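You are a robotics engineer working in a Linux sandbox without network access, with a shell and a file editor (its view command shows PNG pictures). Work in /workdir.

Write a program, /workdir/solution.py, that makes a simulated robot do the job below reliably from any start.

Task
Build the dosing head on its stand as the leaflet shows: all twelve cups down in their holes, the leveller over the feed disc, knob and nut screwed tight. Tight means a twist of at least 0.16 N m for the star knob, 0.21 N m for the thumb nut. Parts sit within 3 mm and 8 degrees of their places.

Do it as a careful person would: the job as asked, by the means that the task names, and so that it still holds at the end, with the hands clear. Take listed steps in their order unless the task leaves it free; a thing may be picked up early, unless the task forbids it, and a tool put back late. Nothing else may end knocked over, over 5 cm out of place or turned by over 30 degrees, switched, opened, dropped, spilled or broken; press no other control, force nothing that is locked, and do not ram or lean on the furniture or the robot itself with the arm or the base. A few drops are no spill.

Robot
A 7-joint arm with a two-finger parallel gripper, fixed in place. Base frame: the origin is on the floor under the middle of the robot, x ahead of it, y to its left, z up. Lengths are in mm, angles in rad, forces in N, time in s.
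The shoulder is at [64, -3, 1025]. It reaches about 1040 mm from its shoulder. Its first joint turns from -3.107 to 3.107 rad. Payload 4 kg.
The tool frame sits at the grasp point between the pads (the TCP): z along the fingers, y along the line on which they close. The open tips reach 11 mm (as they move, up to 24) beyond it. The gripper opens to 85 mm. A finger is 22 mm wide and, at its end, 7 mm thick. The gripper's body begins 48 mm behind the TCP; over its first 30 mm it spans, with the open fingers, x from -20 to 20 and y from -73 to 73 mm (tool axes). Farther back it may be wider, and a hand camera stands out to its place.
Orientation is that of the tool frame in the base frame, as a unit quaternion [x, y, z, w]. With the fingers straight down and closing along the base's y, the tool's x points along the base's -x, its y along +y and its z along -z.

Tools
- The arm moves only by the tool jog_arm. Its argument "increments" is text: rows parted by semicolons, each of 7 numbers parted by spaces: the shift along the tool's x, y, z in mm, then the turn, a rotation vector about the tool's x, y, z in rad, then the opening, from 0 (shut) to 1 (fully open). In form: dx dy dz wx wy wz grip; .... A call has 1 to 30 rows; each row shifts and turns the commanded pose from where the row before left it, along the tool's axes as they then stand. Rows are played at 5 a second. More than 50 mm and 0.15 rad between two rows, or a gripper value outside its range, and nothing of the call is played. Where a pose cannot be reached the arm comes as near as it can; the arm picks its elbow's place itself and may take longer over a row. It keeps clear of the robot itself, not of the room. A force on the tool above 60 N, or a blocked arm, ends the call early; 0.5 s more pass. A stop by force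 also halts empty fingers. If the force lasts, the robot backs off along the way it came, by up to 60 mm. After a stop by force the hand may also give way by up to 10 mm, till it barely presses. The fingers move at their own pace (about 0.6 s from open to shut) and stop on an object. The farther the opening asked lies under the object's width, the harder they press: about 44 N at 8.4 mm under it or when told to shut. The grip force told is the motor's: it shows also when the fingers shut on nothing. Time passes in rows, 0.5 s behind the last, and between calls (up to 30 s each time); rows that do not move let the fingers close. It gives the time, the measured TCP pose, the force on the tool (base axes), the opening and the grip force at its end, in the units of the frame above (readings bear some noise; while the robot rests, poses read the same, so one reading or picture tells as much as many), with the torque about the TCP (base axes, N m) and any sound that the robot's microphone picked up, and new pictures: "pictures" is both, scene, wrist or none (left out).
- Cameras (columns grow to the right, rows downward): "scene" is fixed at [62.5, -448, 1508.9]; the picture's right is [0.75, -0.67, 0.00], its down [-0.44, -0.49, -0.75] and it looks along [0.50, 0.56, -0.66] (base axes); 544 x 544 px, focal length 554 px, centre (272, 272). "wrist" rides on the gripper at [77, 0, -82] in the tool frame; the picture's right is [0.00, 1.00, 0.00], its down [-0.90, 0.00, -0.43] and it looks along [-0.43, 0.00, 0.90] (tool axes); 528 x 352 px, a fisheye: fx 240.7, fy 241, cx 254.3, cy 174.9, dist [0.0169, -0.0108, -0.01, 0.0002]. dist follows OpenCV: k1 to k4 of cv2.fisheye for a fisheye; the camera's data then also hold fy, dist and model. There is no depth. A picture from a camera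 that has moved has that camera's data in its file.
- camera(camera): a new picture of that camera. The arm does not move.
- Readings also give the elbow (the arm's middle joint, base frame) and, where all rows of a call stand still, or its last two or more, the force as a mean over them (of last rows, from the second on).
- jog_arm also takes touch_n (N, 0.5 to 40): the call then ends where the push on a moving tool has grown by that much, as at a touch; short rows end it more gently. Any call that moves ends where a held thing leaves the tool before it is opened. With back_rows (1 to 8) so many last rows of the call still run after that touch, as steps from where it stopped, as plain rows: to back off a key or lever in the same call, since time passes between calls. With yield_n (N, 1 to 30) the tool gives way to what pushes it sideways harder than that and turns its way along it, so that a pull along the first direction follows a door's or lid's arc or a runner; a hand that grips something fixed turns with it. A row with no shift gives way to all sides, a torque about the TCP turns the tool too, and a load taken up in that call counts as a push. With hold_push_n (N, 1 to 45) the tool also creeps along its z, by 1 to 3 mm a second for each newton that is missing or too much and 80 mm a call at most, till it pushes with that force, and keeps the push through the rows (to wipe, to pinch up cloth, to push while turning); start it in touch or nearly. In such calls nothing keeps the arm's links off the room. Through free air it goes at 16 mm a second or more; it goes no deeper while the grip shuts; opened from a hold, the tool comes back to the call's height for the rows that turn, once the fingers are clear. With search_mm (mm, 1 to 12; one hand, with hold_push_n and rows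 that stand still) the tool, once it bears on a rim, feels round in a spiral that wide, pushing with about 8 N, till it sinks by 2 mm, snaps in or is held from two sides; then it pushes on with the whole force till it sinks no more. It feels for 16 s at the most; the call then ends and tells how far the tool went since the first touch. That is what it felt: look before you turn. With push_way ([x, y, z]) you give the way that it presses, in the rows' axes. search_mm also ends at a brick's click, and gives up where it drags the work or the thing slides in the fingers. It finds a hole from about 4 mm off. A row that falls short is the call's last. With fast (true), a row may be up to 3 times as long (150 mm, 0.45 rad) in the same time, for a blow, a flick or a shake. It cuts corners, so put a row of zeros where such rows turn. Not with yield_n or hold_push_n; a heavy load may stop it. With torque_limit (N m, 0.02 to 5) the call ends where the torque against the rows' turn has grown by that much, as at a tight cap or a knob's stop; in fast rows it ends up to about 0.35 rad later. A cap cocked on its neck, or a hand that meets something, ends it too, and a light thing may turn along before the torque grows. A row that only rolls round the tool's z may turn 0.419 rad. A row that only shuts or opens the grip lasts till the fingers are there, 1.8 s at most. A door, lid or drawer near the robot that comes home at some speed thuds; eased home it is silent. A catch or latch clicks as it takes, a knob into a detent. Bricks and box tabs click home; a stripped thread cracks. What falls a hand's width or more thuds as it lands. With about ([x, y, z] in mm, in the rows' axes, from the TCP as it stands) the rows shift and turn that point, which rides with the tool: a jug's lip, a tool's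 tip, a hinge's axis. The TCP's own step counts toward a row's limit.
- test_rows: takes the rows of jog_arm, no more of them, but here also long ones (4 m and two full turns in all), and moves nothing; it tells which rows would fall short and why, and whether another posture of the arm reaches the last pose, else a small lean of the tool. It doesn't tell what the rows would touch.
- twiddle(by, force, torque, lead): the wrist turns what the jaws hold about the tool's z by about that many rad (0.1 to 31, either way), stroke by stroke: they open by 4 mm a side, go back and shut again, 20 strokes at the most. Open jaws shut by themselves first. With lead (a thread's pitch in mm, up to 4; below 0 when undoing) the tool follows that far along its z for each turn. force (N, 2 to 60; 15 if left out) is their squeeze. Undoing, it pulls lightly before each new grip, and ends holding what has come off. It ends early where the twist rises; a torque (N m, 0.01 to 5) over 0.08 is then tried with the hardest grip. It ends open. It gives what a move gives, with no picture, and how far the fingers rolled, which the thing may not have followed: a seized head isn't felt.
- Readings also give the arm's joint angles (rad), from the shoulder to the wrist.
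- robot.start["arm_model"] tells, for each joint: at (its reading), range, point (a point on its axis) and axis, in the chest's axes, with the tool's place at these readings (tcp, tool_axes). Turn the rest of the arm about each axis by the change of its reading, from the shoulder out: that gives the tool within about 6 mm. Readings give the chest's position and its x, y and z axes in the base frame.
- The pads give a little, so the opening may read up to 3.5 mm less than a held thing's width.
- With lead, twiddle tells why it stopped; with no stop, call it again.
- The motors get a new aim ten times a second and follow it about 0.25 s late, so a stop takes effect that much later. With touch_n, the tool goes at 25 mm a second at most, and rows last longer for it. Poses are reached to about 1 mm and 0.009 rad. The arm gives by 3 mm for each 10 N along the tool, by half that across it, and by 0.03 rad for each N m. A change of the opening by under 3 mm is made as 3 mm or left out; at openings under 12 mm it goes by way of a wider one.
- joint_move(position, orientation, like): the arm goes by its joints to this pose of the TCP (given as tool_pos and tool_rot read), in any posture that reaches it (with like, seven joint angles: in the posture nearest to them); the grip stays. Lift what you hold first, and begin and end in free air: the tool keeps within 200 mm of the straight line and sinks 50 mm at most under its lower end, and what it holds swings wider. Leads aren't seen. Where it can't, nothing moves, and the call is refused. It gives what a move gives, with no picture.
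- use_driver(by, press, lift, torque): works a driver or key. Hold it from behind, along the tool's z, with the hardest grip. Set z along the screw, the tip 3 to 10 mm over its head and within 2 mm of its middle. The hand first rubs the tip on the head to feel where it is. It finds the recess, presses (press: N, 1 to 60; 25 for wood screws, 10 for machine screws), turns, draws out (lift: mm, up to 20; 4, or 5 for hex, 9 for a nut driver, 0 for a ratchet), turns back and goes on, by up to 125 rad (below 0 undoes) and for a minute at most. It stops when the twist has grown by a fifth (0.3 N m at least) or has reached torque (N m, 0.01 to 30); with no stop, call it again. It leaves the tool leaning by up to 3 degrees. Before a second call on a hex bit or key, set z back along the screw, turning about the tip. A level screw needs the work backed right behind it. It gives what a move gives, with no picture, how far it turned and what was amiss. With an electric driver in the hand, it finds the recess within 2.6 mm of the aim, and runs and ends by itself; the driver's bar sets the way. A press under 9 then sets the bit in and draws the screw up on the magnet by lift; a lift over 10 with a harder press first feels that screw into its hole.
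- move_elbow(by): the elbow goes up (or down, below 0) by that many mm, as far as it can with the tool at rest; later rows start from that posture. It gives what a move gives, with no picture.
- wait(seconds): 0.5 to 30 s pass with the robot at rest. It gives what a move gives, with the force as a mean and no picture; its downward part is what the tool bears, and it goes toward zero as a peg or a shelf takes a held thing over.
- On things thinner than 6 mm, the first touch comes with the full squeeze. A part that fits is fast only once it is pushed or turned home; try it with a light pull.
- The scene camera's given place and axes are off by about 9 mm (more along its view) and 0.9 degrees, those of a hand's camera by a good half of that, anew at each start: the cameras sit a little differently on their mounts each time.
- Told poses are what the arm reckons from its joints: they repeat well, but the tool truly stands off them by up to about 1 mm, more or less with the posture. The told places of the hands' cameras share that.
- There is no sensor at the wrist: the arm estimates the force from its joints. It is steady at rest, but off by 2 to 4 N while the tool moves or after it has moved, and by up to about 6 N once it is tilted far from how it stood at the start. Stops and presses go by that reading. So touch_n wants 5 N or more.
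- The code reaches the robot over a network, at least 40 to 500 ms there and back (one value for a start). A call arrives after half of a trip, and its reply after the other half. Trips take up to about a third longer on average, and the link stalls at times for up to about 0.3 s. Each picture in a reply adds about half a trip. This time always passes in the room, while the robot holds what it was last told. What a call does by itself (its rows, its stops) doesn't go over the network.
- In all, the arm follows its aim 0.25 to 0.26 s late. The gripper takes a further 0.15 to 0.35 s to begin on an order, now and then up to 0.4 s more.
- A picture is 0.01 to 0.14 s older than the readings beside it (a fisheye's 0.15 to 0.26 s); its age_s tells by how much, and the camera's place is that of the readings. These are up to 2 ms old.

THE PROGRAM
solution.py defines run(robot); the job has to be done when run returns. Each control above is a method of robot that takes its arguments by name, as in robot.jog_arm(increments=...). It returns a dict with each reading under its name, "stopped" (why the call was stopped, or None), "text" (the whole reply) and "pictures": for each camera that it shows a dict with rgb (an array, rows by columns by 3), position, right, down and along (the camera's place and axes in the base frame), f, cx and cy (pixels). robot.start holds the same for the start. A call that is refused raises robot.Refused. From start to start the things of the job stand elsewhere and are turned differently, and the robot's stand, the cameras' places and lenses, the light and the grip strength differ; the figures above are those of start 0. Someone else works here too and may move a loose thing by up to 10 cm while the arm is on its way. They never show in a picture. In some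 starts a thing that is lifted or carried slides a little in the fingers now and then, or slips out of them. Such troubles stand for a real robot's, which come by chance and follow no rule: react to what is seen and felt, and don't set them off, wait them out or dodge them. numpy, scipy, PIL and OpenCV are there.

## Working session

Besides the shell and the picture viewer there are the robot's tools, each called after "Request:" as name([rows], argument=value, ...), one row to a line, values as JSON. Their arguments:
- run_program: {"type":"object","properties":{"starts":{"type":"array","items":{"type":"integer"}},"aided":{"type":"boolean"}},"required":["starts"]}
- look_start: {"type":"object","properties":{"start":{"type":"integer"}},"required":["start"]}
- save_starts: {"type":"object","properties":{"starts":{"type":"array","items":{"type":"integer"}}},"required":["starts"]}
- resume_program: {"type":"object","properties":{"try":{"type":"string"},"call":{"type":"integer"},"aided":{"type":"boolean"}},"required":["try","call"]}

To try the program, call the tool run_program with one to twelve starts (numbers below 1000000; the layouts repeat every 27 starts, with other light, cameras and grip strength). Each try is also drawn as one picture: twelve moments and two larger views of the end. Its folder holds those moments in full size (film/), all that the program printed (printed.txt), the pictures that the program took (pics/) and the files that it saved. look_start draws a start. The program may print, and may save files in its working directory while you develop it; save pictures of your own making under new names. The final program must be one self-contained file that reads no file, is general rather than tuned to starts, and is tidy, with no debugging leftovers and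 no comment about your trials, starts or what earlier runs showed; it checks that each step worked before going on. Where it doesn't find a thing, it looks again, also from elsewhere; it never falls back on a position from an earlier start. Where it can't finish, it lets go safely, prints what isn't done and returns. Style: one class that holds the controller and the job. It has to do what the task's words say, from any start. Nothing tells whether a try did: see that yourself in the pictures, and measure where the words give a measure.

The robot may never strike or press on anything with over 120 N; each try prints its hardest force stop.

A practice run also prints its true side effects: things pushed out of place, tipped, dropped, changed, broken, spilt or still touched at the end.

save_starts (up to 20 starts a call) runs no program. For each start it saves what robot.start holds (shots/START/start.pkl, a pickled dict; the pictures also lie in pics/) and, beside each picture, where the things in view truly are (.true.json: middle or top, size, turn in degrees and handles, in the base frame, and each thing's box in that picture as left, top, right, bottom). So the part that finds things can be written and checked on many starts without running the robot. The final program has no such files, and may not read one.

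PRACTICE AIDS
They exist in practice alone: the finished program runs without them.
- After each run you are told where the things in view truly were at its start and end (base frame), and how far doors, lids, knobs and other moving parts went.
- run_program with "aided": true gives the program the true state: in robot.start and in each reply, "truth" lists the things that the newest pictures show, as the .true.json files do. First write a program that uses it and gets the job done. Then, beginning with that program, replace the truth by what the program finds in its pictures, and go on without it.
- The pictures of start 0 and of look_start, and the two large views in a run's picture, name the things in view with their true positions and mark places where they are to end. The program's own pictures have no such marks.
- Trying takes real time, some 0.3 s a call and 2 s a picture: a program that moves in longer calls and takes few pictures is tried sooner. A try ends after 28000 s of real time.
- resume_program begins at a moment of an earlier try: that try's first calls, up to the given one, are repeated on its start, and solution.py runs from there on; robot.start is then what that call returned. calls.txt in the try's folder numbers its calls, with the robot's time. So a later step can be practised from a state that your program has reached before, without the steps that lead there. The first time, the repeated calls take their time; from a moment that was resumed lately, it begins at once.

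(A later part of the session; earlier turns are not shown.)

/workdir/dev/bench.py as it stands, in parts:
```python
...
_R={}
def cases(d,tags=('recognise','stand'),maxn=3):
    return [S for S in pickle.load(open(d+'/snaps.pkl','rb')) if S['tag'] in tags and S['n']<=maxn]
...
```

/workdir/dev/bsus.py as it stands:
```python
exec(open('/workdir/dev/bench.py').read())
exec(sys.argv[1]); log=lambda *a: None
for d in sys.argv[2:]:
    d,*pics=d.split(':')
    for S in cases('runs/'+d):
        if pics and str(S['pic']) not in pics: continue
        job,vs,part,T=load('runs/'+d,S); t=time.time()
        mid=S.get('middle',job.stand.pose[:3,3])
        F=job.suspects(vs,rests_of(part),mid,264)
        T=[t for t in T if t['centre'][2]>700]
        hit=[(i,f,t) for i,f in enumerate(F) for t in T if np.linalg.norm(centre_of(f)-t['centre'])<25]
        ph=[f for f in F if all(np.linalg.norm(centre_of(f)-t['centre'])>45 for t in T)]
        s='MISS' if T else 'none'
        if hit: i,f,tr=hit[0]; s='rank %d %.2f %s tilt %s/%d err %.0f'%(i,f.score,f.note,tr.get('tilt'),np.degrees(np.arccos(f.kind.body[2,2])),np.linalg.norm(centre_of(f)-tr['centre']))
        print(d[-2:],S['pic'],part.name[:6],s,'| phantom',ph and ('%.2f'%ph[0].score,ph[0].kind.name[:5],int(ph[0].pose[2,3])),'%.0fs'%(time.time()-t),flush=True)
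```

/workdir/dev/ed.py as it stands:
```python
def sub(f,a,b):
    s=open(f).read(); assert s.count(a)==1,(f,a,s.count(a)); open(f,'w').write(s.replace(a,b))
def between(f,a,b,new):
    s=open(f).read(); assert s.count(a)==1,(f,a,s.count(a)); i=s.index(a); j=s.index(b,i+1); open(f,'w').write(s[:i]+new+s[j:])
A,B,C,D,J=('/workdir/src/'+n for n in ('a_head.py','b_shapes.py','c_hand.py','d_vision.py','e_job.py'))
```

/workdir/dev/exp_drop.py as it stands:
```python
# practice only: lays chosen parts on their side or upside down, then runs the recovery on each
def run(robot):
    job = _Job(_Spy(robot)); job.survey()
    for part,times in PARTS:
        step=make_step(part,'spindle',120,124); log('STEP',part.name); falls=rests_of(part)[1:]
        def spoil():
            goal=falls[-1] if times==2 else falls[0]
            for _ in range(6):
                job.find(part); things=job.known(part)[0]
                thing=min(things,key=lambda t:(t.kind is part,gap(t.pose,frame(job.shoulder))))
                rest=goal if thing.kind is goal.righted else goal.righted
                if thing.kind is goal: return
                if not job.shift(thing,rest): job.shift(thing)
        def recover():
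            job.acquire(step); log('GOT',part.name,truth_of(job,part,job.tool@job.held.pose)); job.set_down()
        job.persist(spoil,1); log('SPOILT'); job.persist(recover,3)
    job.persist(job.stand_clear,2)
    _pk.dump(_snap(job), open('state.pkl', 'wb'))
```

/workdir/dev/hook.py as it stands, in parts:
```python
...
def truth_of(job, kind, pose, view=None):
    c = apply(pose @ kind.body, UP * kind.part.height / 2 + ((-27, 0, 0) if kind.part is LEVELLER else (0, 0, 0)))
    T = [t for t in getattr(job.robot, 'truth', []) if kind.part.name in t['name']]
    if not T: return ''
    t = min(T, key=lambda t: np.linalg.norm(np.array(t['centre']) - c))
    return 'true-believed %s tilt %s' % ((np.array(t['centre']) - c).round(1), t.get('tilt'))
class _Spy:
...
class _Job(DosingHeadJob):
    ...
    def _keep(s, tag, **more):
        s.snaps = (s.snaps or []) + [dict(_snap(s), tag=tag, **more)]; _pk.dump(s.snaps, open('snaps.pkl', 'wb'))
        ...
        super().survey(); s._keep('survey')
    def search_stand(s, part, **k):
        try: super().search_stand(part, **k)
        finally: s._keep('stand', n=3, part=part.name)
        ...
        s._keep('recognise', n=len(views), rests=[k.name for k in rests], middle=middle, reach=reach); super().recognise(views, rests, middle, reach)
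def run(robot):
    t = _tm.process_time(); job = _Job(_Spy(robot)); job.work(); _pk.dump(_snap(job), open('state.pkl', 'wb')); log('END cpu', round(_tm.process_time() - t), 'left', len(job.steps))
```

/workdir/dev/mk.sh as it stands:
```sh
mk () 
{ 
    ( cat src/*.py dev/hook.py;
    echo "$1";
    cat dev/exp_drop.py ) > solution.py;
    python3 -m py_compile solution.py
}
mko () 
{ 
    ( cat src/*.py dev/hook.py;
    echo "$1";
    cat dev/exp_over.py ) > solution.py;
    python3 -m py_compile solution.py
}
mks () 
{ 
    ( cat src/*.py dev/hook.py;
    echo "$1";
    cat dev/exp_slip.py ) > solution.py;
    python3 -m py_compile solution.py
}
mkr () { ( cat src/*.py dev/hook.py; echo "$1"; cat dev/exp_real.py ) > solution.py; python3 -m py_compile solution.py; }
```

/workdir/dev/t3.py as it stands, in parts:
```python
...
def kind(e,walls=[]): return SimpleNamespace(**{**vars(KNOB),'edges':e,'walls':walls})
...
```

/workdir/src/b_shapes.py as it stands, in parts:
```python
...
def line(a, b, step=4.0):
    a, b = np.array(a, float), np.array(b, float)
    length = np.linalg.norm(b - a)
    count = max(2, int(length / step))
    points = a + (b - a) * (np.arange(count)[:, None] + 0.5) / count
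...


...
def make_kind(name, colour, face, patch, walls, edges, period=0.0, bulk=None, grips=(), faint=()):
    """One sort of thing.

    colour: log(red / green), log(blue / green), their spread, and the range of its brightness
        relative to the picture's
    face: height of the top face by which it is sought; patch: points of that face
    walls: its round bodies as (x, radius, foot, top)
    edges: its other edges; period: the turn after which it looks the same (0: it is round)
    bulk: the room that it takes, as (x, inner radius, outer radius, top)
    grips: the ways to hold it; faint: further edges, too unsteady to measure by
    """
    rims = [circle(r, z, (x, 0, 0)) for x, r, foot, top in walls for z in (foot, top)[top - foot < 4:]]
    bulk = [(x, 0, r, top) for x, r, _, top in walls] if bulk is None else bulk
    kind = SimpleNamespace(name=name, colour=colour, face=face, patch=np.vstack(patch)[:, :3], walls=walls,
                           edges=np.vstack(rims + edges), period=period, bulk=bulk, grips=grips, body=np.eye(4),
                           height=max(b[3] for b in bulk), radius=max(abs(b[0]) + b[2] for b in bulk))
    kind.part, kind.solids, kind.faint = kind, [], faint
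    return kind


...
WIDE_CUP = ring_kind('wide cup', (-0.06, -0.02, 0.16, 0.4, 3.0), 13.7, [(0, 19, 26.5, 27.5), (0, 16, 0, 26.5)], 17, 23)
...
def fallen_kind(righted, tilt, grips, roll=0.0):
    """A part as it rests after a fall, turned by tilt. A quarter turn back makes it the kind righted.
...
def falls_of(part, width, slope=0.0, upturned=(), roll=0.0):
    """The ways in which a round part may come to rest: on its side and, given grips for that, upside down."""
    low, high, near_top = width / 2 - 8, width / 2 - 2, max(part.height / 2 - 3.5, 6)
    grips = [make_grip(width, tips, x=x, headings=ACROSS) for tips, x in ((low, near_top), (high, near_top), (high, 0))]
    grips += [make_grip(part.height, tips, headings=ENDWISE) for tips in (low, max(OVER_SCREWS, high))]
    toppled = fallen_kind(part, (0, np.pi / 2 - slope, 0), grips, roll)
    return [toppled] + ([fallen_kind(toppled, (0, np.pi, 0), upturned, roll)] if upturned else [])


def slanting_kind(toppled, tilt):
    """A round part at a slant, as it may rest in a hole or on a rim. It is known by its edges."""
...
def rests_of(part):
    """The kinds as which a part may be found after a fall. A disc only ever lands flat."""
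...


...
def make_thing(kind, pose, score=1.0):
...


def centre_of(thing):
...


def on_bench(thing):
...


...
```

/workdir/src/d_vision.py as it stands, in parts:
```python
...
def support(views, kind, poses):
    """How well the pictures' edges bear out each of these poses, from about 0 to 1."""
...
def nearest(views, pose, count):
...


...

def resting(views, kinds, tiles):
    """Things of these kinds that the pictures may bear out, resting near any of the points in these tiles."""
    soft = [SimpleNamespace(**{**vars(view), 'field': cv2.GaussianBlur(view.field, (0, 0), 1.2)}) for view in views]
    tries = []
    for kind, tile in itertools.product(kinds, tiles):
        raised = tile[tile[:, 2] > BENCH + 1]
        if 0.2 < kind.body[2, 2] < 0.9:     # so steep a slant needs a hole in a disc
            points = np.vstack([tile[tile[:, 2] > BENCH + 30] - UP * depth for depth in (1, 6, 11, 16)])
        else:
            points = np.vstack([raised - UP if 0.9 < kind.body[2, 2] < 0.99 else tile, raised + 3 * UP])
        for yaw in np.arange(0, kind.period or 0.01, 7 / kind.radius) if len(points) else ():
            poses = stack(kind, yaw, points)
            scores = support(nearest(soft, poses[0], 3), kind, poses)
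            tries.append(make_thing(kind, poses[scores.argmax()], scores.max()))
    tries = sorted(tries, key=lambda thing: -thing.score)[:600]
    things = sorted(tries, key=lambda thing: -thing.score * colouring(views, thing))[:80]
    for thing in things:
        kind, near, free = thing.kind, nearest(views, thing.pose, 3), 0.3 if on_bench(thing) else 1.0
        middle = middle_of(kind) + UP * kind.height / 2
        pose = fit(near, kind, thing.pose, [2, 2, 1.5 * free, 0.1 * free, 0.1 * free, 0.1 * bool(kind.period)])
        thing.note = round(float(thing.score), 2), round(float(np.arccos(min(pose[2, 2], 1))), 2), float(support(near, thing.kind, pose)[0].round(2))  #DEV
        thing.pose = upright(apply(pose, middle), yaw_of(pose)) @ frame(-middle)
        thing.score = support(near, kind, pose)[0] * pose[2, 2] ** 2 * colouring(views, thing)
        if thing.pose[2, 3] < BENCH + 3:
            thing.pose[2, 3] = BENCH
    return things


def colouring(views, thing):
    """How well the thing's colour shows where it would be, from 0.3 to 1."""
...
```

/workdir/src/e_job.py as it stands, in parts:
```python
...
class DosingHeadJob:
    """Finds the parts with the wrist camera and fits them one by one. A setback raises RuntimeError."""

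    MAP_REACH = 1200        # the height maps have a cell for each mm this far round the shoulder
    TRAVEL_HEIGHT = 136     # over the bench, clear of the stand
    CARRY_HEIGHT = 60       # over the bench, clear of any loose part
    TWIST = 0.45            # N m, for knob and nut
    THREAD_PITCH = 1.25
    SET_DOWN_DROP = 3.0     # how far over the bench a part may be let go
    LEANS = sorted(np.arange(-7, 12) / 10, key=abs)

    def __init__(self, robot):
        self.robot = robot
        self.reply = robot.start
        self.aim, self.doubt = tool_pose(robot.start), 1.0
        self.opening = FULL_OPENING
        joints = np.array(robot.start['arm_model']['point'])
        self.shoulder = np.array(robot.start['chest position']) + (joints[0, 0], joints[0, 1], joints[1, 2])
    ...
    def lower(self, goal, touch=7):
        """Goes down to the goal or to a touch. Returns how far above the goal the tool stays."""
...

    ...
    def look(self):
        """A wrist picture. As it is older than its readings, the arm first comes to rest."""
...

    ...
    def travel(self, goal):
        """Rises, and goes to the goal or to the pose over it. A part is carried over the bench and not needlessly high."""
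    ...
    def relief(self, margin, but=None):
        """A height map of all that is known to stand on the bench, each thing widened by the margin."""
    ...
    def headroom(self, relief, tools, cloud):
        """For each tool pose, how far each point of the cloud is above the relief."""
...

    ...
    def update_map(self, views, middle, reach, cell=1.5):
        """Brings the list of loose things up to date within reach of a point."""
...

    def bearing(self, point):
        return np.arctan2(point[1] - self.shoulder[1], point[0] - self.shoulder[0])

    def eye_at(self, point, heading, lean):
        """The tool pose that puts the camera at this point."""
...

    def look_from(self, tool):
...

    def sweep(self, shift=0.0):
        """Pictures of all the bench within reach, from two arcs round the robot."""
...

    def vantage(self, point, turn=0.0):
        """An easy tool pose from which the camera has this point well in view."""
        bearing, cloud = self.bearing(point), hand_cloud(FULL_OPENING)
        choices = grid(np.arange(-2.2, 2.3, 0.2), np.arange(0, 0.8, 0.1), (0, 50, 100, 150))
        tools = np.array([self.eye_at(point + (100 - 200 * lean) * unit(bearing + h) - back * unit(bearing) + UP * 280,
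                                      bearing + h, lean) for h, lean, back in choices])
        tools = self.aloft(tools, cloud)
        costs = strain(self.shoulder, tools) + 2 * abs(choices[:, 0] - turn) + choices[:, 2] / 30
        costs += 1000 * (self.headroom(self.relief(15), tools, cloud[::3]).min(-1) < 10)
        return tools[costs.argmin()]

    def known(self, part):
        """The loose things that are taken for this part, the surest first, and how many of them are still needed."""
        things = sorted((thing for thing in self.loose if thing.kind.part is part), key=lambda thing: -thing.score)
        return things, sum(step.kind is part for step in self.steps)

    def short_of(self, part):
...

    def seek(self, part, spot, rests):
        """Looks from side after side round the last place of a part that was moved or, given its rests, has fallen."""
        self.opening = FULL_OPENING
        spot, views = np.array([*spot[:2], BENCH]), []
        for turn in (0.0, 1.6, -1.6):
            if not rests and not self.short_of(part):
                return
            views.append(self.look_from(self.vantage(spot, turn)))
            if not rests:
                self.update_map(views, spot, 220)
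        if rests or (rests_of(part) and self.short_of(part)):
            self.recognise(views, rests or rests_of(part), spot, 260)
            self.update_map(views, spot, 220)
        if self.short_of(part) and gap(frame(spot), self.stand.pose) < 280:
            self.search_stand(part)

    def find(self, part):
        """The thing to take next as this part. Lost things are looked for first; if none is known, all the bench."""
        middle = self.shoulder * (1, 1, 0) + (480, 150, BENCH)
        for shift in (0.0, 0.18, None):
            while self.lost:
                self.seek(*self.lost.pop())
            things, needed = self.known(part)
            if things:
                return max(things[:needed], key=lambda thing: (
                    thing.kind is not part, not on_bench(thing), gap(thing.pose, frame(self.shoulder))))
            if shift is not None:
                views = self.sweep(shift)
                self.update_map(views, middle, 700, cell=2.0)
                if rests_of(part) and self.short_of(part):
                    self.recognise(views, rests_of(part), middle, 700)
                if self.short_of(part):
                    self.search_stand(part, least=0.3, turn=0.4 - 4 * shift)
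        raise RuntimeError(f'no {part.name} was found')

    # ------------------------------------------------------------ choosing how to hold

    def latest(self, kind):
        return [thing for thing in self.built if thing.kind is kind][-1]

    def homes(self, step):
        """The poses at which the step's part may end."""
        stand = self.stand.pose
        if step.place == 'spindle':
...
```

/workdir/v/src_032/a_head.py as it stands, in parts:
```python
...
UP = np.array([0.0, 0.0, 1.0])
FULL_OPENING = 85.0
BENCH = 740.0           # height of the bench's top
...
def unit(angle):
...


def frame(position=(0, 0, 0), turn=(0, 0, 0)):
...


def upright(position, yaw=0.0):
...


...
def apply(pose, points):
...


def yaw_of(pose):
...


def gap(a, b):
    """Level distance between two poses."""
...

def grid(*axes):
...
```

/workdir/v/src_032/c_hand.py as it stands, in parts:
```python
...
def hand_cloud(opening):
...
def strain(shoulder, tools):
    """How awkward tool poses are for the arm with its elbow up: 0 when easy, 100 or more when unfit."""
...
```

View /tmp/a.png

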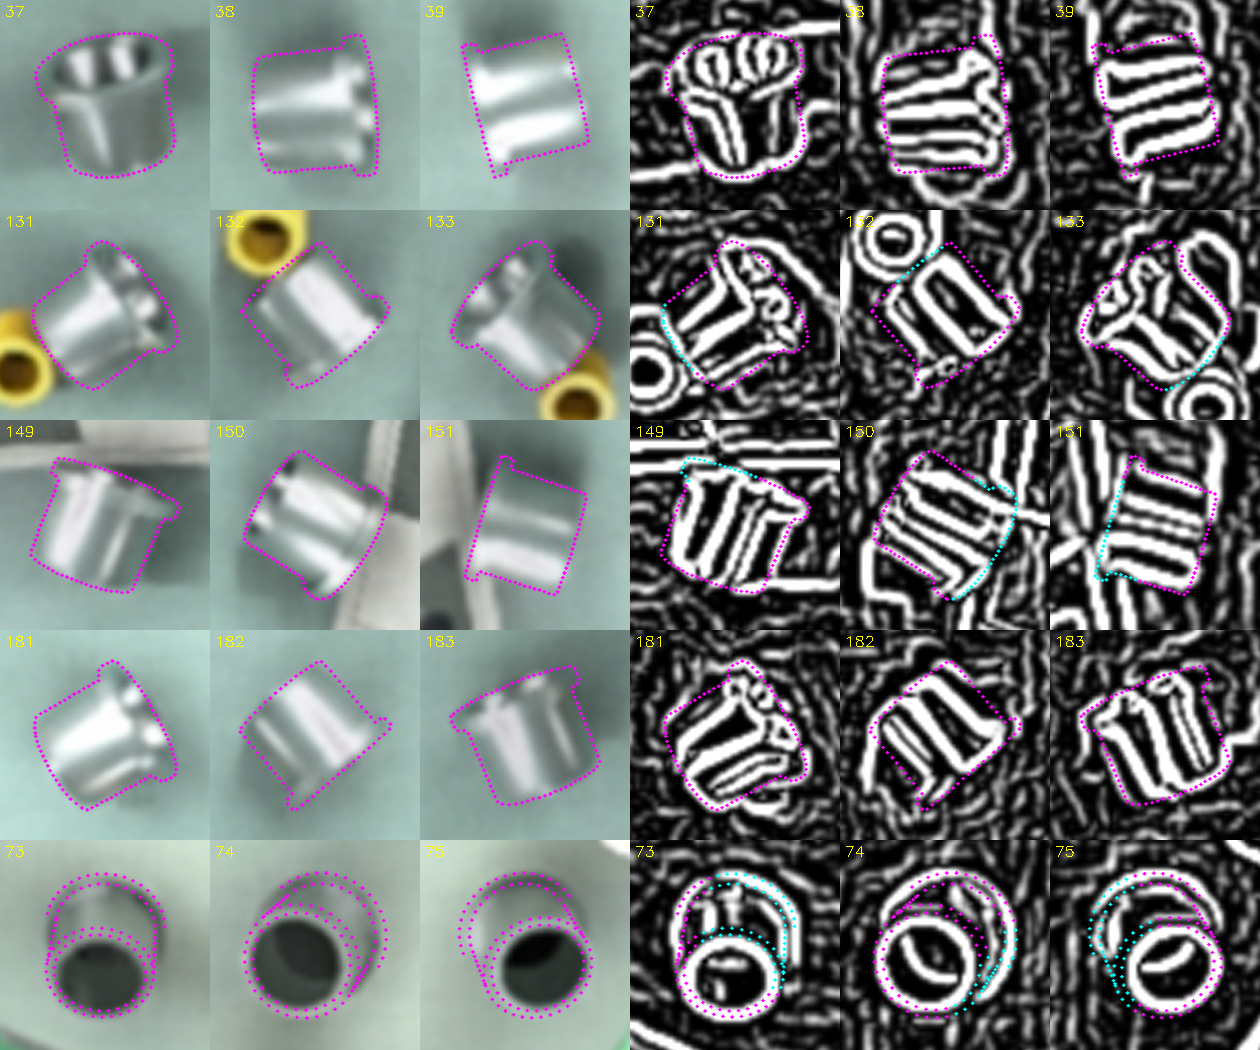

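```bash
cd /workdir && cat > /tmp/e.py <<'E'
exec(open('/workdir/dev/ed.py').read())
sub(J,"""    def bearing(self, point):
""",'''    def examine(self, rests, points, least):
        """Looks closely at point after point for a fallen part, and adds the best find to the map if it is this sure.

        A part that fell right into its place counts as fitted.
        """
        finds, step, turns = [], self.steps[0], np.array([0.0, 1.5, -1.5]) + 0.4 * np.sin(2.0 * len(self.letdowns))
        for point in points:
            views = [self.look_closely(point, turn) for turn in turns]
            finds += self.suspects(views, rests, point, 24)[:1]
            if finds and finds[-1].score > self.SURE:
                break
        thing = max(finds, key=lambda find: find.score, default=None)
        if thing is None or thing.score < least:
            return False
        homes = [home for home in self.homes(step) if np.linalg.norm((thing.pose - home)[:3, 3]) < 3]
        if thing.kind is step.kind and homes:
            self.built.append(make_thing(step.kind, homes[0]))
            self.steps.pop(0)
            raise RuntimeError(f'the {step.kind.name} fell into its place')
        self.loose.append(make_thing(thing.kind, thing.pose))
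        return True

    def search(self, views, rests, middle, reach):
        """Follows up what these views suggest of a fallen part."""
        suspects = [thing for thing in self.suspects(views, rests, middle, reach)[:3] if thing.score > 0.15]
        self.examine(rests, [centre_of(thing) for thing in suspects], 0.3)

    def bearing(self, point):
''')
between(J,"    def vantage(self, point, turn=0.0):","    def known(",'''    def vantage(self, point, turn=0.0, distance=280):
        """An easy tool pose from which the camera has this point well in view, clear of whatever may have fallen."""
        bearing, cloud = self.bearing(point), hand_cloud(FULL_OPENING)
        choices = grid(np.arange(-2.2, 2.3, 0.2), np.arange(0, 0.8, 0.1), (0, 0.18, 0.36, 0.54))
        ways = [(0.36 - 0.7 * lean) * unit(bearing + side) - back * unit(bearing) + UP for side, lean, back in choices]
        tools = np.array([self.eye_at(point + distance * way, bearing + side, lean)
                          for way, (side, lean, _) in zip(ways, choices)])
        lifts = np.maximum(0, self.CARRY_HEIGHT - self.headroom(self.relief(20), tools, cloud[::3]).min(-1))
        tools[:, 2, 3] += lifts
        return tools[np.argmin(strain(self.shoulder, tools) + 2 * abs(choices[:, 0] - turn) + 9 * choices[:, 2] + lifts / 60)]

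    def look_closely(self, point, turn):
        tool = self.vantage(point, turn, 130)
        self.travel(tool)
        self.lower(tool)
        return self.look()

''')
between(J,"    def seek(self, part, spot, rests):","    # ------------------------------------------------------------ choosing how",'''    def seek(self, part, spot, rests):
        """Looks from side after side round the last place of a part that was moved or, given its rests, has fallen."""
        self.opening = FULL_OPENING
        spot, views = np.array([*spot[:2], BENCH]), []
        if rests and self.examine(rests, [spot], self.SURE):
            return
        for turn in (0.0, 1.6, -1.6):
            if not rests and not self.short_of(part):
                return
            views.append(self.look_from(self.vantage(spot, turn)))
            if not rests:
                self.update_map(views, spot, 220)
        if rests or self.short_of(part):
            self.search(views, rests or rests_of(part) or [part], spot, 264)
            self.update_map(views, spot, 220)

    def find(self, part):
        """The thing to take next as this part. Lost things are looked for first; if none is known, everywhere."""
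        middle, stand = self.shoulder * (1, 1, 0) + (480, 150, BENCH), self.stand.pose[:3, 3]
        for shift in (0.0, 0.18, None):
            while self.lost:
                self.seek(*self.lost.pop())
            things, needed = self.known(part)
            if things:
                return max(things[:needed], key=lambda thing: (
                    thing.kind is not part, not on_bench(thing), gap(thing.pose, frame(self.shoulder))))
            if shift is not None:
                views = self.sweep(shift)
                self.update_map(views, middle, 700, cell=2.0)
                if self.short_of(part):
                    views += [self.look_from(self.vantage(stand, turn + 2 * shift)) for turn in (0.0, 1.6, -1.6)]
                    self.search(views, rests_of(part) or [part], middle, 696)
        raise RuntimeError(f'no {part.name} was found')

''')
sub(J,"    LEANS = sorted(","    SURE = 0.45             # the score at which the search for a fallen part ends\n    LEANS = sorted(")
sub(D,"""        thing.pose = upright(apply(pose, middle), yaw_of(pose)) @ frame(-middle)
        thing.score = support(near, kind, pose)[0] * pose[2, 2] ** 2 * colouring(views, thing)
""","""        thing.pose = upright(apply(pose, middle), yaw_of(pose)) @ frame(-middle)
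        thing.score = evidence(near, kind, pose)[0] * pose[2, 2] ** 2 * colouring(views, thing)
""")
sub(D,"scores = support(nearest(soft, poses[0], 3), kind, poses)","scores = evidence(nearest(soft, poses[0], 3), kind, poses)")
sub(D,"def resting(views",'''def evidence(views, kind, poses):
    """The support of these poses, and more for the highlights that run along a bright metal part on its side."""
    return support(views, kind, poses) + (0.4 * support(views, kind.gleam, poses) if kind.gleam else 0.0)


def resting(views''')
sub(B,"kind.part, kind.solids, kind.faint = kind, [], faint","kind.part, kind.solids, kind.faint, kind.gleam = kind, [], faint, None")
sub(B,"""    toppled = fallen_kind(part, (0, np.pi / 2 - slope, 0), grips, roll)
""","""    toppled = fallen_kind(part, (0, np.pi / 2 - slope, 0), grips, roll)
    if part is WIDE_CUP:
        streaks = np.vstack([line(at + 3 * UP, at + 21 * UP) for at in -16 * unit(np.arange(-0.8, 0.9, 0.1))])
        toppled.gleam = SimpleNamespace(**{**vars(toppled), 'edges': streaks, 'walls': [], 'solids': []})
""")
s=open('/workdir/dev/hook.py').read()
i=s.index("    def search_stand"); j=s.index("def run(robot)")
open('/workdir/dev/hook.py','w').write(s[:i]+"""    def suspects(s, views, rests, middle, reach):
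        s._keep('suspects', n=len(views), rests=[k.name for k in rests], middle=middle, reach=reach); return super().suspects(views, rests, middle, reach)
"""+s[j:])
E
python3 /tmp/e.py; sed -i "s/tags=('recognise','stand')/tags=('recognise','stand','suspects')/" dev/bench.py
(python3 dev/bsus.py "pass" 032_start40:32:39:133:151 > /tmp/o1.txt 2>&1 &
python3 dev/bsus.py "pass" 032_start40:158:183 032_start25:75:64:110 > /tmp/o2.txt 2>&1; wait); cat /tmp/o1.txt /tmp/o2.txt
source dev/mk.sh; mkr "WHICH=(0,1,2,3,5,7,8,9,10,12,15,16,17,18,19)"
```

```text
40 32 wide c rank 0 0.46 (0.3, 0.01, 0.32) tilt 82/82 err 2 | phantom ('0.31', 'toppl', 740) 24s
40 39 wide c rank 0 0.48 (0.31, 0.01, 0.32) tilt 82/82 err 2 | phantom ('0.23', 'toppl', 740) 24s
40 133 wide c rank 0 0.45 (0.32, 0.0, 0.29) tilt 81/82 err 2 | phantom ('0.23', 'toppl', 740) 24s
40 151 wide c rank 0 0.57 (0.46, 0.01, 0.37) tilt 82/82 err 2 | phantom ('0.26', 'toppl', 740) 24s
40 158 wide c rank 0 0.48 (0.31, 0.0, 0.32) tilt 81/82 err 1 | phantom ('0.32', 'toppl', 740) 37s
40 183 wide c rank 0 0.57 (0.37, 0.0, 0.38) tilt 82/82 err 2 | phantom ('0.28', 'slant', 775) 38s
25 64 wide c rank 0 0.30 (0.21, 0.04, 0.32) tilt 0/0 err 1 | phantom ('0.23', 'toppl', 740) 23s
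25 75 wide c rank 0 0.51 (0.44, 0.0, 0.47) tilt 180/82 err 7 | phantom ('0.22', 'toppl', 749) 23s
25 110 wide c rank 0 0.28 (0.19, 0.03, 0.29) tilt 0/0 err 1 | phantom ('0.24', 'toppl', 740) 23s
```

Request:
run_program(starts=[41,47,58], aided=true)

```text
start 41: the program ran to its end; ended at 3008 s after 1618 calls; force stops 0; side effects: none; picture: runs/033_start41/film.png
truly, at the start (base frame, mm): thrust bush middle [679.0, 249.0, 748.0], turned -46.0 degrees; cup disc middle [694.0, 475.0, 753.0], turned -71.0 degrees; wide cup middle [457.0, 103.0, 754.0], turned -43.0 degrees; wide cup middle [553.0, 193.0, 754.0], turned -72.0 degrees; wide cup middle [472.0, 561.0, 754.0], turned -130.0 degrees; wide cup middle [572.0, 311.0, 754.0], turned -138.0 degrees; wide cup middle [494.0, 430.0, 754.0], turned -56.0 degrees; wide cup middle [484.0, 206.0, 754.0], turned 158.0 degrees; dose spacer middle [445.0, 280.0, 746.0], turned 162.0 degrees; feed disc middle [707.0, -155.0, 752.0], turned -10.0 degrees; narrow cup middle [430.0, -214.0, 763.0], turned -95.0 degrees; narrow cup middle [559.0, 75.0, 763.0], turned -153.0 degrees; narrow cup middle [506.0, -384.0, 763.0], turned -81.0 degrees; narrow cup middle [457.0, -43.0, 763.0], turned 73.0 degrees; narrow cup middle [539.0, -232.0, 763.0], turned -23.0 degrees; narrow cup middle [445.0, -297.0, 763.0], turned -180.0 degrees
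truly, at the end (base frame, mm): cup disc middle [665.0, 110.0, 787.0], turned -90.0 degrees; wide cup middle [691.0, 65.0, 773.0], turned 144.0 degrees; wide cup middle [640.0, 65.0, 773.0], turned -159.0 degrees; wide cup middle [717.0, 111.0, 773.0], turned 100.0 degrees; wide cup middle [639.0, 155.0, 773.0], turned -44.0 degrees; wide cup middle [613.0, 110.0, 773.0], turned 76.0 degrees; feed disc middle [665.0, 110.0, 824.0], turned -31.0 degrees; narrow cup middle [640.0, 155.0, 799.0], turned -104.0 degrees; narrow cup middle [707.0, 103.0, 830.0], turned -90.0 degrees; narrow cup middle [691.0, 155.0, 799.0], turned 20.0 degrees; narrow cup middle [583.0, -272.0, 763.0], turned 136.0 degrees; narrow cup middle [614.0, 110.0, 799.0], turned 14.0 degrees; narrow cup middle [639.0, 65.0, 799.0], turned -131.0 degrees; post sleeve middle [493.0, -329.0, 753.0], turned 41.0 degrees; leaf leveller middle [738.0, -338.0, 750.0], turned 137.0 degrees; star knob middle [485.0, 357.0, 751.0], turned 21.0 degrees
Setback: the thrust bush slipped out of the fingers.
Setback: the cup disc slipped out of the fingers.
Setback: the wide cup slipped out of the fingers.
Setback: the wide cup slipped out of the fingers.
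Setback: the wide cup slipped out of the fingers.
Setback: the wide cup slipped out of the fingers.
Setback: the dose spacer slipped out of the fingers.
Setback: the feed disc slipped out of the fingers.
Setback: the narrow cup slipped out of the fingers.
Setback: the narrow cup slipped out of the fingers.
Setback: the narrow cup does not go in.
Setback: the narrow cup does not go in.
Setback: the narrow cup does not go in.
Setback: the narrow cup does not go in.
Setback: the narrow cup does not go in.
Setback: the narrow cup does not go in.
Setback: the narrow cup does not go in.
Setback: the narrow cup does not go in.
Setback: the narrow cup does not go in.
Setback: the narrow cup does not go in.
Setback: the narrow cup does not go in.
Not done: narrow cup, narrow cup, star knob, post sleeve, leveller, thumb nut.

start 47: the program ran to its end; ended at 439 s after 232 calls; force stops 0; side effects: none; picture: runs/033_start47/film.png
truly, at the start (base frame, mm): thrust bush middle [531.0, 15.0, 748.0], turned 162.0 degrees; cup disc middle [791.0, 358.0, 753.0], turned -91.0 degrees; wide cup middle [510.0, 246.0, 754.0], turned -7.0 degrees; wide cup middle [645.0, 565.0, 754.0], turned -69.0 degrees; wide cup middle [551.0, 460.0, 754.0], turned -168.0 degrees; wide cup middle [681.0, 494.0, 754.0], turned -108.0 degrees; wide cup middle [531.0, 381.0, 754.0], turned -93.0 degrees; wide cup middle [419.0, 471.0, 754.0], turned -118.0 degrees; dose spacer middle [449.0, 380.0, 746.0], turned -67.0 degrees; feed disc middle [620.0, -122.0, 752.0], turned -89.0 degrees; narrow cup middle [556.0, 135.0, 763.0], turned 140.0 degrees; narrow cup middle [463.0, 2.0, 763.0], turned -107.0 degrees; narrow cup middle [475.0, -372.0, 763.0], turned 44.0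 degrees; narrow cup middle [482.0, -249.0, 763.0], turned 41.0 degrees; narrow cup middle [499.0, -97.0, 763.0], turned -112.0 degrees; narrow cup middle [638.0, -319.0, 763.0], turned -177.0 degrees
truly, at the end (base frame, mm): thrust bush middle [664.0, 110.0, 766.0], turned 98.0 degrees; cup disc middle [729.0, 257.0, 758.0], turned -138.0 degrees; wide cup middle [510.0, 246.0, 754.0], turned -7.0 degrees; wide cup middle [645.0, 565.0, 754.0], turned -69.0 degrees; wide cup middle [551.0, 460.0, 754.0], turned -168.0 degrees; wide cup middle [681.0, 494.0, 754.0], turned -108.0 degrees; wide cup middle [531.0, 381.0, 754.0], turned -93.0 degrees; wide cup middle [419.0, 471.0, 754.0], turned -118.0 degrees; dose spacer middle [449.0, 380.0, 746.0], turned -67.0 degrees; feed disc middle [620.0, -122.0, 752.0], turned -89.0 degrees; narrow cup middle [556.0, 135.0, 763.0], turned 140.0 degrees; narrow cup middle [463.0, 2.0, 763.0], turned -107.0 degrees; narrow cup middle [475.0, -372.0, 763.0], turned 44.0 degrees; narrow cup middle [482.0, -249.0, 763.0], turned 41.0 degrees; narrow cup middle [499.0, -97.0, 763.0], turned -112.0 degrees; narrow cup middle [638.0, -319.0, 763.0], turned -177.0 degrees
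Setback: the thrust bush slipped out of the fingers.
Setback: the thrust bush slipped out of the fingers.
Setback: the cup disc slipped out of the fingers.
Setback: the cup disc slipped out of the fingers.
Setback: the fingers met something beside the cup disc.
Setback: the fingers met something beside the cup disc.
Setback: the fingers met something beside the cup disc.
Setback: the fingers met something beside the cup disc.
Setback: the fingers met something beside the cup disc.
Not done: cup disc, wide cup, wide cup, wide cup, wide cup, wide cup, wide cup, dose spacer, feed disc, narrow cup, narrow cup, narrow cup, narrow cup, narrow cup, narrow cup, star knob, post sleeve, leveller, thumb nut.

start 58: the program ran to its end; ended at 3789 s after 1844 calls; force stops 0; side effects: doser spacer on the floor; picture: runs/033_start58/film.png
truly, at the start (base frame, mm): thrust bush middle [447.0, 440.0, 748.0], turned -29.0 degrees; cup disc middle [684.0, 302.0, 753.0], turned -84.0 degrees; wide cup middle [536.0, 92.0, 754.0], turned 23.0 degrees; wide cup middle [690.0, 485.0, 754.0], turned -143.0 degrees; wide cup middle [601.0, 452.0, 754.0], turned -19.0 degrees; wide cup middle [542.0, 258.0, 754.0], turned -168.0 degrees; wide cup middle [503.0, 368.0, 754.0], turned 58.0 degrees; wide cup middle [606.0, 552.0, 754.0], turned 26.0 degrees; dose spacer middle [532.0, 192.0, 746.0], turned -158.0 degrees; feed disc middle [686.0, -111.0, 752.0], turned -115.0 degrees; narrow cup middle [436.0, -119.0, 763.0], turned 94.0 degrees; narrow cup middle [515.0, -1.0, 763.0], turned -7.0 degrees; narrow cup middle [783.0, -277.0, 763.0], turned 127.0 degrees; narrow cup middle [534.0, -76.0, 763.0], turned -71.0 degrees; narrow cup middle [475.0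, -354.0, 763.0], turned 9.0 degrees; narrow cup middle [537.0, -141.0, 763.0], turned 177.0 degrees
truly, at the end (base frame, mm): cup disc middle [665.0, 110.0, 787.0], turned -90.0 degrees; wide cup middle [692.0, 66.0, 773.0], turned -54.0 degrees; wide cup middle [639.0, 156.0, 773.0], turned 152.0 degrees; wide cup middle [716.0, 111.0, 773.0], turned -58.0 degrees; wide cup middle [691.0, 155.0, 773.0], turned -134.0 degrees; wide cup middle [640.0, 65.0, 773.0], turned -105.0 degrees; wide cup middle [614.0, 110.0, 773.0], turned -106.0 degrees; feed disc middle [686.0, -111.0, 752.0], turned -115.0 degrees; narrow cup middle [436.0, -119.0, 763.0], turned 94.0 degrees; narrow cup middle [515.0, -1.0, 763.0], turned -7.0 degrees; narrow cup middle [783.0, -277.0, 763.0], turned 127.0 degrees; narrow cup middle [534.0, -76.0, 763.0], turned -71.0 degrees; narrow cup middle [475.0, -354.0, 763.0], turned 9.0 degrees; narrow cup middle [537.0, -141.0, 763.0], turned 177.0 degrees; post sleeve middle [446.0, 11.0, 753.0], turned -172.0 degrees; leaf leveller middle [627.0, -395.0, 750.0], turned 91.0 degrees
Setback: the thrust bush slipped out of the fingers.
Setback: the cup disc slipped out of the fingers.
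Setback: the wide cup slipped out of the fingers.
Setback: the wide cup slipped out of the fingers.
Setback: the fingers met something beside the slanting wide cup.
Setback: the arm did not arrive (None).
Setback: the wide cup slipped out of the fingers.
Setback: the wide cup slipped out of the fingers.
Setback: the dose spacer slipped out of the fingers.
Setback: no dose spacer was found.
Setback: no dose spacer was found.
Setback: no dose spacer was found.
Setback: no dose spacer was found.
Setback: no dose spacer was found.
Setback: no dose spacer was found.
Not done: dose spacer, feed disc, narrow cup, narrow cup, narrow cup, narrow cup, narrow cup, narrow cup, star knob, post sleeve, leveller, thumb nut.
```

```bash
cd /workdir; F='^(route|close|grasp|sure|seen|entry|release|disc|  \[pic|hold|plan|lowered|proud|       |stand|unw|calib|leaf)'; grep -vE "$F" runs/033_start41/log.txt | sed 's/\.0\b//g; s/true-believed/TB/' | cut -c1-250 | head -90
```

```text
mount 51 [-5.45  1.49 -6.85] [665.44 109.53]
STEP thrust bush 82.4
DROPPED [661.4, 135.9, 899.9]
SETBACK the thrust bush slipped out of the fingers
suspects 24 [('thrust bush', [666, 109, 855], 0.03, (0.05, 0.04, 0.08)), ('toppled thrust bush', [684, 101, 758], 0.02, (0.05, 0, 0.07)), ('slanting thrust bush', [639, 168, 761], 0.01, (0.03, 0.01, 0.04))] TB [ -16.7  187.5 -107.7] tilt 90
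suspects 264 [('toppled thrust bush', [650, 295, 740], 0.69, (0.35, 0, 0.8)), ('thrust bush', [666, 109, 820], 0.03, (0.06, 0.04, 0.09)), ('toppled thrust bush', [492, 187, 740], 0, (0.42, 0, 0.55))] TB [-1.1  0.6 -1. ] tilt 90
suspects 24 [('toppled thrust bush', [650, 296, 740], 0.82, (0.39, 0, 0.94)), ('toppled thrust bush', [625, 276, 740], 0.04, (0.11, 0, 0.13))] TB [-0.9  0.5 -1. ] tilt 90
suspects 24 [('thrust bush', [624, -293, 740], 0.88, (0.53, 0.03, 0.94)), ('toppled thrust bush', [598, -307, 740], 0.04, (0.08, 0, 0.11)), ('thrust bush', [655, -302, 740], 0.03, (0.08, 0, 0.1))] TB [-0.4  0.4  0. ] tilt 180
STEP cup disc 313.9
DROPPED [683.2, 368.7, 841.3]
SETBACK the cup disc slipped out of the fingers
STEP wide cup 375.1
DROPPED [473, 560.8, 839.6]
SETBACK the wide cup slipped out of the fingers
suspects 24 [('toppled wide cup', [496, 578, 740], 0.78, (0.51, 0.02, 0.69)), ('toppled wide cup', [508, 546, 740], 0.07, (0.06, 0.01, 0.08)), ('toppled wide cup', [462, 557, 740], 0.07, (0.06, 0, 0.08))] TB [-0.6 -0.1  0.3] tilt 81
suspects 24 [('toppled wide cup', [624, -293, 740], 0.7, (0.45, 0.02, 0.63)), ('toppled wide cup', [622, -327, 740], 0.1, (0.08, 0, 0.12)), ('toppled wide cup', [658, -264, 740], 0.09, (0.07, 0, 0.07))] TB [-0.   0.2  0.3] tilt 81
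suspects 24 [('wide cup', [594, 467, 740], 0.61, (0.54, 0.04, 0.76)), ('toppled wide cup', [596, 500, 740], 0.12, (0.1, 0.01, 0.12)), ('toppled wide cup', [612, 439, 740], 0.09, (0.08, 0.01, 0.09))] TB [-0.3  0.5  0.2] tilt 0
STEP wide cup 593.2
forget wide cup [508. 400.]
DROPPED [520, 361.9, 840.5]
SETBACK the wide cup slipped out of the fingers
suspects 24 [('toppled wide cup', [525, 373, 740], 0.73, (0.48, 0.01, 0.62)), ('toppled wide cup', [538, 342, 740], 0.08, (0.1, 0, 0.05)), ('toppled wide cup', [504, 366, 762], 0, (0.13, 0.05, 0.13))] TB [-0.9  0.2  0.3] tilt 81
suspects 24 [('wide cup', [624, -292, 740], 0.61, (0.57, 0.03, 0.76)), ('toppled wide cup', [650, -272, 740], 0.1, (0.08, 0.01, 0.11)), ('toppled wide cup', [621, -322, 740], 0.1, (0.08, 0, 0.13))] TB [-0.4  0.3  0.2] tilt 0
STEP wide cup 760.6
STEP wide cup 792.8
DROPPED [571.2, 167, 839.4]
SETBACK the wide cup slipped out of the fingers
suspects 24 [('toppled wide cup', [553, 203, 740], 0.74, (0.34, 0.01, 0.63)), ('toppled wide cup', [560, 169, 740], 0.12, (0.1, 0, 0.11)), ('toppled wide cup', [593, 187, 756], 0.08, (0.05, 0.03, 0.09))] TB [-0.6  0.3  0.3] tilt 81
suspects 24 [('wide cup', [589, 295, 740], 0.53, (0.55, 0.02, 0.68)), ('toppled wide cup', [615, 311, 740], 0.1, (0.1, 0.01, 0.09)), ('toppled wide cup', [563, 319, 740], 0.09, (0.09, 0, 0.1))] TB [-0.8  0.3  0.2] tilt 0
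STEP wide cup 946.7
STEP wide cup 981.5
DROPPED [516.9, 92.4, 844.2]
SETBACK the wide cup slipped out of the fingers
suspects 24 [('toppled wide cup', [482, 102, 740], 0.08, (0.07, 0.01, 0.05)), ('toppled wide cup', [504, 76, 740], 0.06, (0.05, 0, 0.04)), ('slanting wide cup', [550, 65, 772], 0, (0.09, 0.01, 0.14))] TB [-25.9 -14.1   0.3] tilt 81
suspects 264 [('toppled wide cup', [457, 89, 740], 0.6, (0.38, 0.01, 0.43)), ('toppled wide cup', [671, -28, 740], 0.27, (0.22, 0, 0.31)), ('toppled wide cup', [372, 185, 740], 0.24, (0.19, 0.01, 0.27))] TB [-1.  -0.6  0.3] tilt 81
suspects 24 [('toppled wide cup', [457, 88, 740], 0.65, (0.4, 0.01, 0.53)), ('toppled wide cup', [422, 76, 740], 0.1, (0.07, 0.01, 0.14)), ('toppled wide cup', [423, 115, 740], 0.07, (0.08, 0, 0.09))] TB [-1.  -0.2  0.3] tilt 81
suspects 24 [('toppled wide cup', [611, 324, 740], 0.68, (0.51, 0.02, 0.55)), ('toppled wide cup', [616, 354, 740], 0.08, (0.07, 0, 0.12)), ('toppled wide cup', [646, 324, 740], 0.07, (0.04, 0, 0.07))] TB [-0.6  0.1  0.3] tilt 81
suspects 24 [('wide cup', [495, 178, 740], 0.51, (0.46, 0.02, 0.67)), ('toppled wide cup', [493, 212, 740], 0.1, (0.1, 0.01, 0.11)), ('toppled wide cup', [520, 196, 740], 0.1, (0.09, 0, 0.08))] TB [-0.4  0.4  0.2] tilt 0
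STEP dose spacer 1288.3
DROPPED [444.7, 280.2, 826]
SETBACK the dose spacer slipped out of the fingers
suspects 24 [('dose spacer', [440, 288, 740], 1.02, (0.77, 0.01, 1.07)), ('toppled dose spacer', [411, 300, 740], 0.03, (0.09, 0, 0.1)), ('toppled dose spacer', [420, 268, 740], 0.03, (0.07, 0, 0.09))] TB [-0.9 -0.1  0. ] tilt 0
STEP feed disc 1373.1
DROPPED [680.9, 9.7, 914.3]
SETBACK the feed disc slipped out of the fingers
probe 0 0 0.03
STEP narrow cup 1441.1
DROPPED [543.9, -208.9, 862.8]
SETBACK the narrow cup slipped out of the fingers
suspects 24 [('toppled narrow cup', [524, -199, 740], 0.08, (0.16, 0.01, 0.17)), ('toppled narrow cup', [556, -182, 740], 0.04, (0.05, 0.01, 0.07)), ('slanting narrow cup', [533, -183, 755], 0, (0.08, 0.01, 0.09))] TB [ 15.2 -33.2   8.7] tilt 0
suspects 264 [('upturned narrow cup', [593, -370, 740], 0.5, (0.49, 0.01, 0.6)), ('toppled narrow cup', [463, -74, 740], 0.16, (0.2, 0.01, 0.3)), ('toppled narrow cup', [547, 55, 740], 0.12, (0.17, 0.01, 0.21))] TB [-1.1  1.5 -0.5] tilt 180
suspects 24 [('upturned narrow cup', [592, -370, 740], 0.46, (0.43, 0.02, 0.62)), ('toppled narrow cup', [621, -358, 740], 0.05, (0.06, 0.01, 0.09)), ('toppled narrow cup', [615, -389, 740], 0.03, (0.08, 0.01, 0.08))] TB [-0.1  0.8 -0.5] tilt 180
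suspects 24 [('toppled narrow cup', [637, -124, 740], 0.93, (0.41, 0.02, 0.98)), ('toppled narrow cup', [634, -91, 740], 0.11, (0.07, 0, 0.12)), ('toppled narrow cup', [621, -151, 740], 0.05, (0.04, 0.01, 0.05))] TB [-0.4  0.3 -0.3] tilt 85
suspects 24 [('narrow cup', [611, -99, 740], 0.8, (0.35, 0.01, 0.88)), ('toppled narrow cup', [610, -131, 740], 0.09, (0.13, 0.01, 0.15)), ('toppled narrow cup', [639, -117, 740], 0.05, (0.08, 0.01, 0.11))] TB [-0.4  0.4 -0.5] tilt 0
STEP narrow cup 1749.5
STEP narrow cup 1781.6
DROPPED [715.3, 110.8, 929.7]
SETBACK the narrow cup slipped out of the fingers
suspects 24 [('slanting narrow cup', [707, 107, 807], 0.29, (0.19, 0.06, 0.32))] TB [-0.   0.3  1.1] tilt 49
suspects 264 [('slanting narrow cup', [707, 107, 808], 0.22, (0.15, 0.07, 0.25)), ('slanting narrow cup', [860, 290, 754], 0.16, (0.11, 0.28, 0.44)), ('toppled narrow cup', [777, 346, 740], 0.12, (0.14, 0.01, 0.2))] TB [-0.2  0.4 -0.1] tilt 49
suspects 24 [('slanting narrow cup', [707, 107, 807], 0.3, (0.16, 0.06, 0.33)), ('slanting narrow cup', [699, 139, 802], 0.12, (0.07, 0.12, 0.13)), ('slanting narrow cup', [675, 97, 807], 0.1, (0.09, 0.03, 0.13))] TB [-0.1  0.4  1. ] tilt 49
suspects 24 [('toppled narrow cup', [850, 296, 758], 0.23, (0.21, 0.02, 0.44)), ('upturned narrow cup', [848, 263, 758], 0.16, (0.17, 0.04, 0.37)), ('toppled narrow cup', [825, 303, 740], 0.09, (0.17, 0, 0.28))] TB [-160.  -140.9   26.5] tilt 0
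STEP narrow cup 1984.3
SETBACK the narrow cup does not go in
suspects 24 [('narrow cup', [496, 245, 740], 0.65, (0.38, 0.01, 0.8)), ('toppled narrow cup', [471, 222, 740], 0.06, (0.05, 0, 0.08)), ('toppled narrow cup', [523, 259, 740], 0.04, (0.07, 0.01, 0.08))] TB [-0.3 -0.5 -0.5] tilt 0
SETBACK the narrow cup does not go in
suspects 24 [('narrow cup', [495, 244, 740], 0.65, (0.36, 0.01, 0.79)), ('toppled narrow cup', [511, 215, 740], 0.05, (0.07, 0, 0.08)), ('toppled narrow cup', [473, 270, 740], 0.05, (0.05, 0.01, 0.07))] TB [-0.5  0.1 -0.5] tilt 0
SETBACK the narrow cup does not go in
suspects 24 [('narrow cup', [495, 244, 740], 0.65, (0.37, 0.01, 0.78)), ('toppled narrow cup', [471, 222, 740], 0.05, (0.05, 0, 0.07)), ('toppled narrow cup', [515, 216, 740], 0.05, (0.06, 0.01, 0.09))] TB [-0.3  0.2 -0.5] tilt 0
SETBACK the narrow cup does not go in
suspects 24 [('narrow cup', [496, 245, 740], 0.65, (0.36, 0.01, 0.79)), ('toppled narrow cup', [471, 222, 740], 0.05, (0.05, 0, 0.07)), ('toppled narrow cup', [474, 270, 740], 0.05, (0.05, 0.01, 0.08))] TB [-0.3 -0.6 -0.5] tilt 0
STEP narrow cup 2382.8
SETBACK the narrow cup does not go in
suspects 24 [('narrow cup', [583, -272, 740], 0.73, (0.4, 0, 0.84)), ('toppled narrow cup', [609, -295, 740], 0.05, (0.09, 0.01, 0.11)), ('toppled narrow cup', [570, -302, 740], 0.05, (0.05, 0.01, 0.07))] TB [-0.9  0.9 -0.5] tilt 0
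SETBACK the narrow cup does not go in
suspects 24 [('narrow cup', [497, 243, 740], 0.67, (0.41, 0, 0.81)), ('toppled narrow cup', [475, 269, 740], 0.05, (0.05, 0.01, 0.09)), ('toppled narrow cup', [516, 215, 740], 0.05, (0.06, 0, 0.09))] TB [-0.8 -0.2 -0.5] tilt 0
SETBACK the narrow cup does not go in
suspects 24 [('narrow cup', [584, -273, 740], 0.73, (0.38, 0, 0.85)), ('toppled narrow cup', [580, -307, 740], 0.08, (0.11, 0, 0.14)), ('toppled narrow cup', [610, -296, 740], 0.05, (0.08, 0.01, 0.11))] TB [-0.5  0.9 -0.5] tilt 0
SETBACK the narrow cup does not go in
suspects 24 [('narrow cup', [497, 244, 740], 0.68, (0.45, 0.01, 0.82)), ('toppled narrow cup', [477, 269, 740], 0.05, (0.05, 0, 0.08)), ('toppled narrow cup', [471, 222, 740], 0.05, (0.05, 0, 0.07))] TB [-1.  -0.5 -0.5] tilt 0
SETBACK the narrow cup does not go in
suspects 24 [('narrow cup', [496, 244, 740], 0.67, (0.35, 0.01, 0.81)), ('toppled narrow cup', [475, 270, 740], 0.06, (0.05, 0.01, 0.09)), ('toppled narrow cup', [471, 221, 740], 0.05, (0.05, 0, 0.07))] TB [-0.9 -0.3 -0.5] tilt 0
SETBACK the narrow cup does not go in
suspects 24 [('narrow cup', [629, -157, 740], 0.76, (0.42, 0, 0.85)), ('toppled narrow cup', [627, -189, 740], 0.09, (0.12, 0, 0.13)), ('toppled narrow cup', [656, -171, 740], 0.06, (0.09, 0, 0.11))] TB [-0.   0.  -0.5] tilt 0
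SETBACK the narrow cup does not go in
END cpu 415 left 6
```

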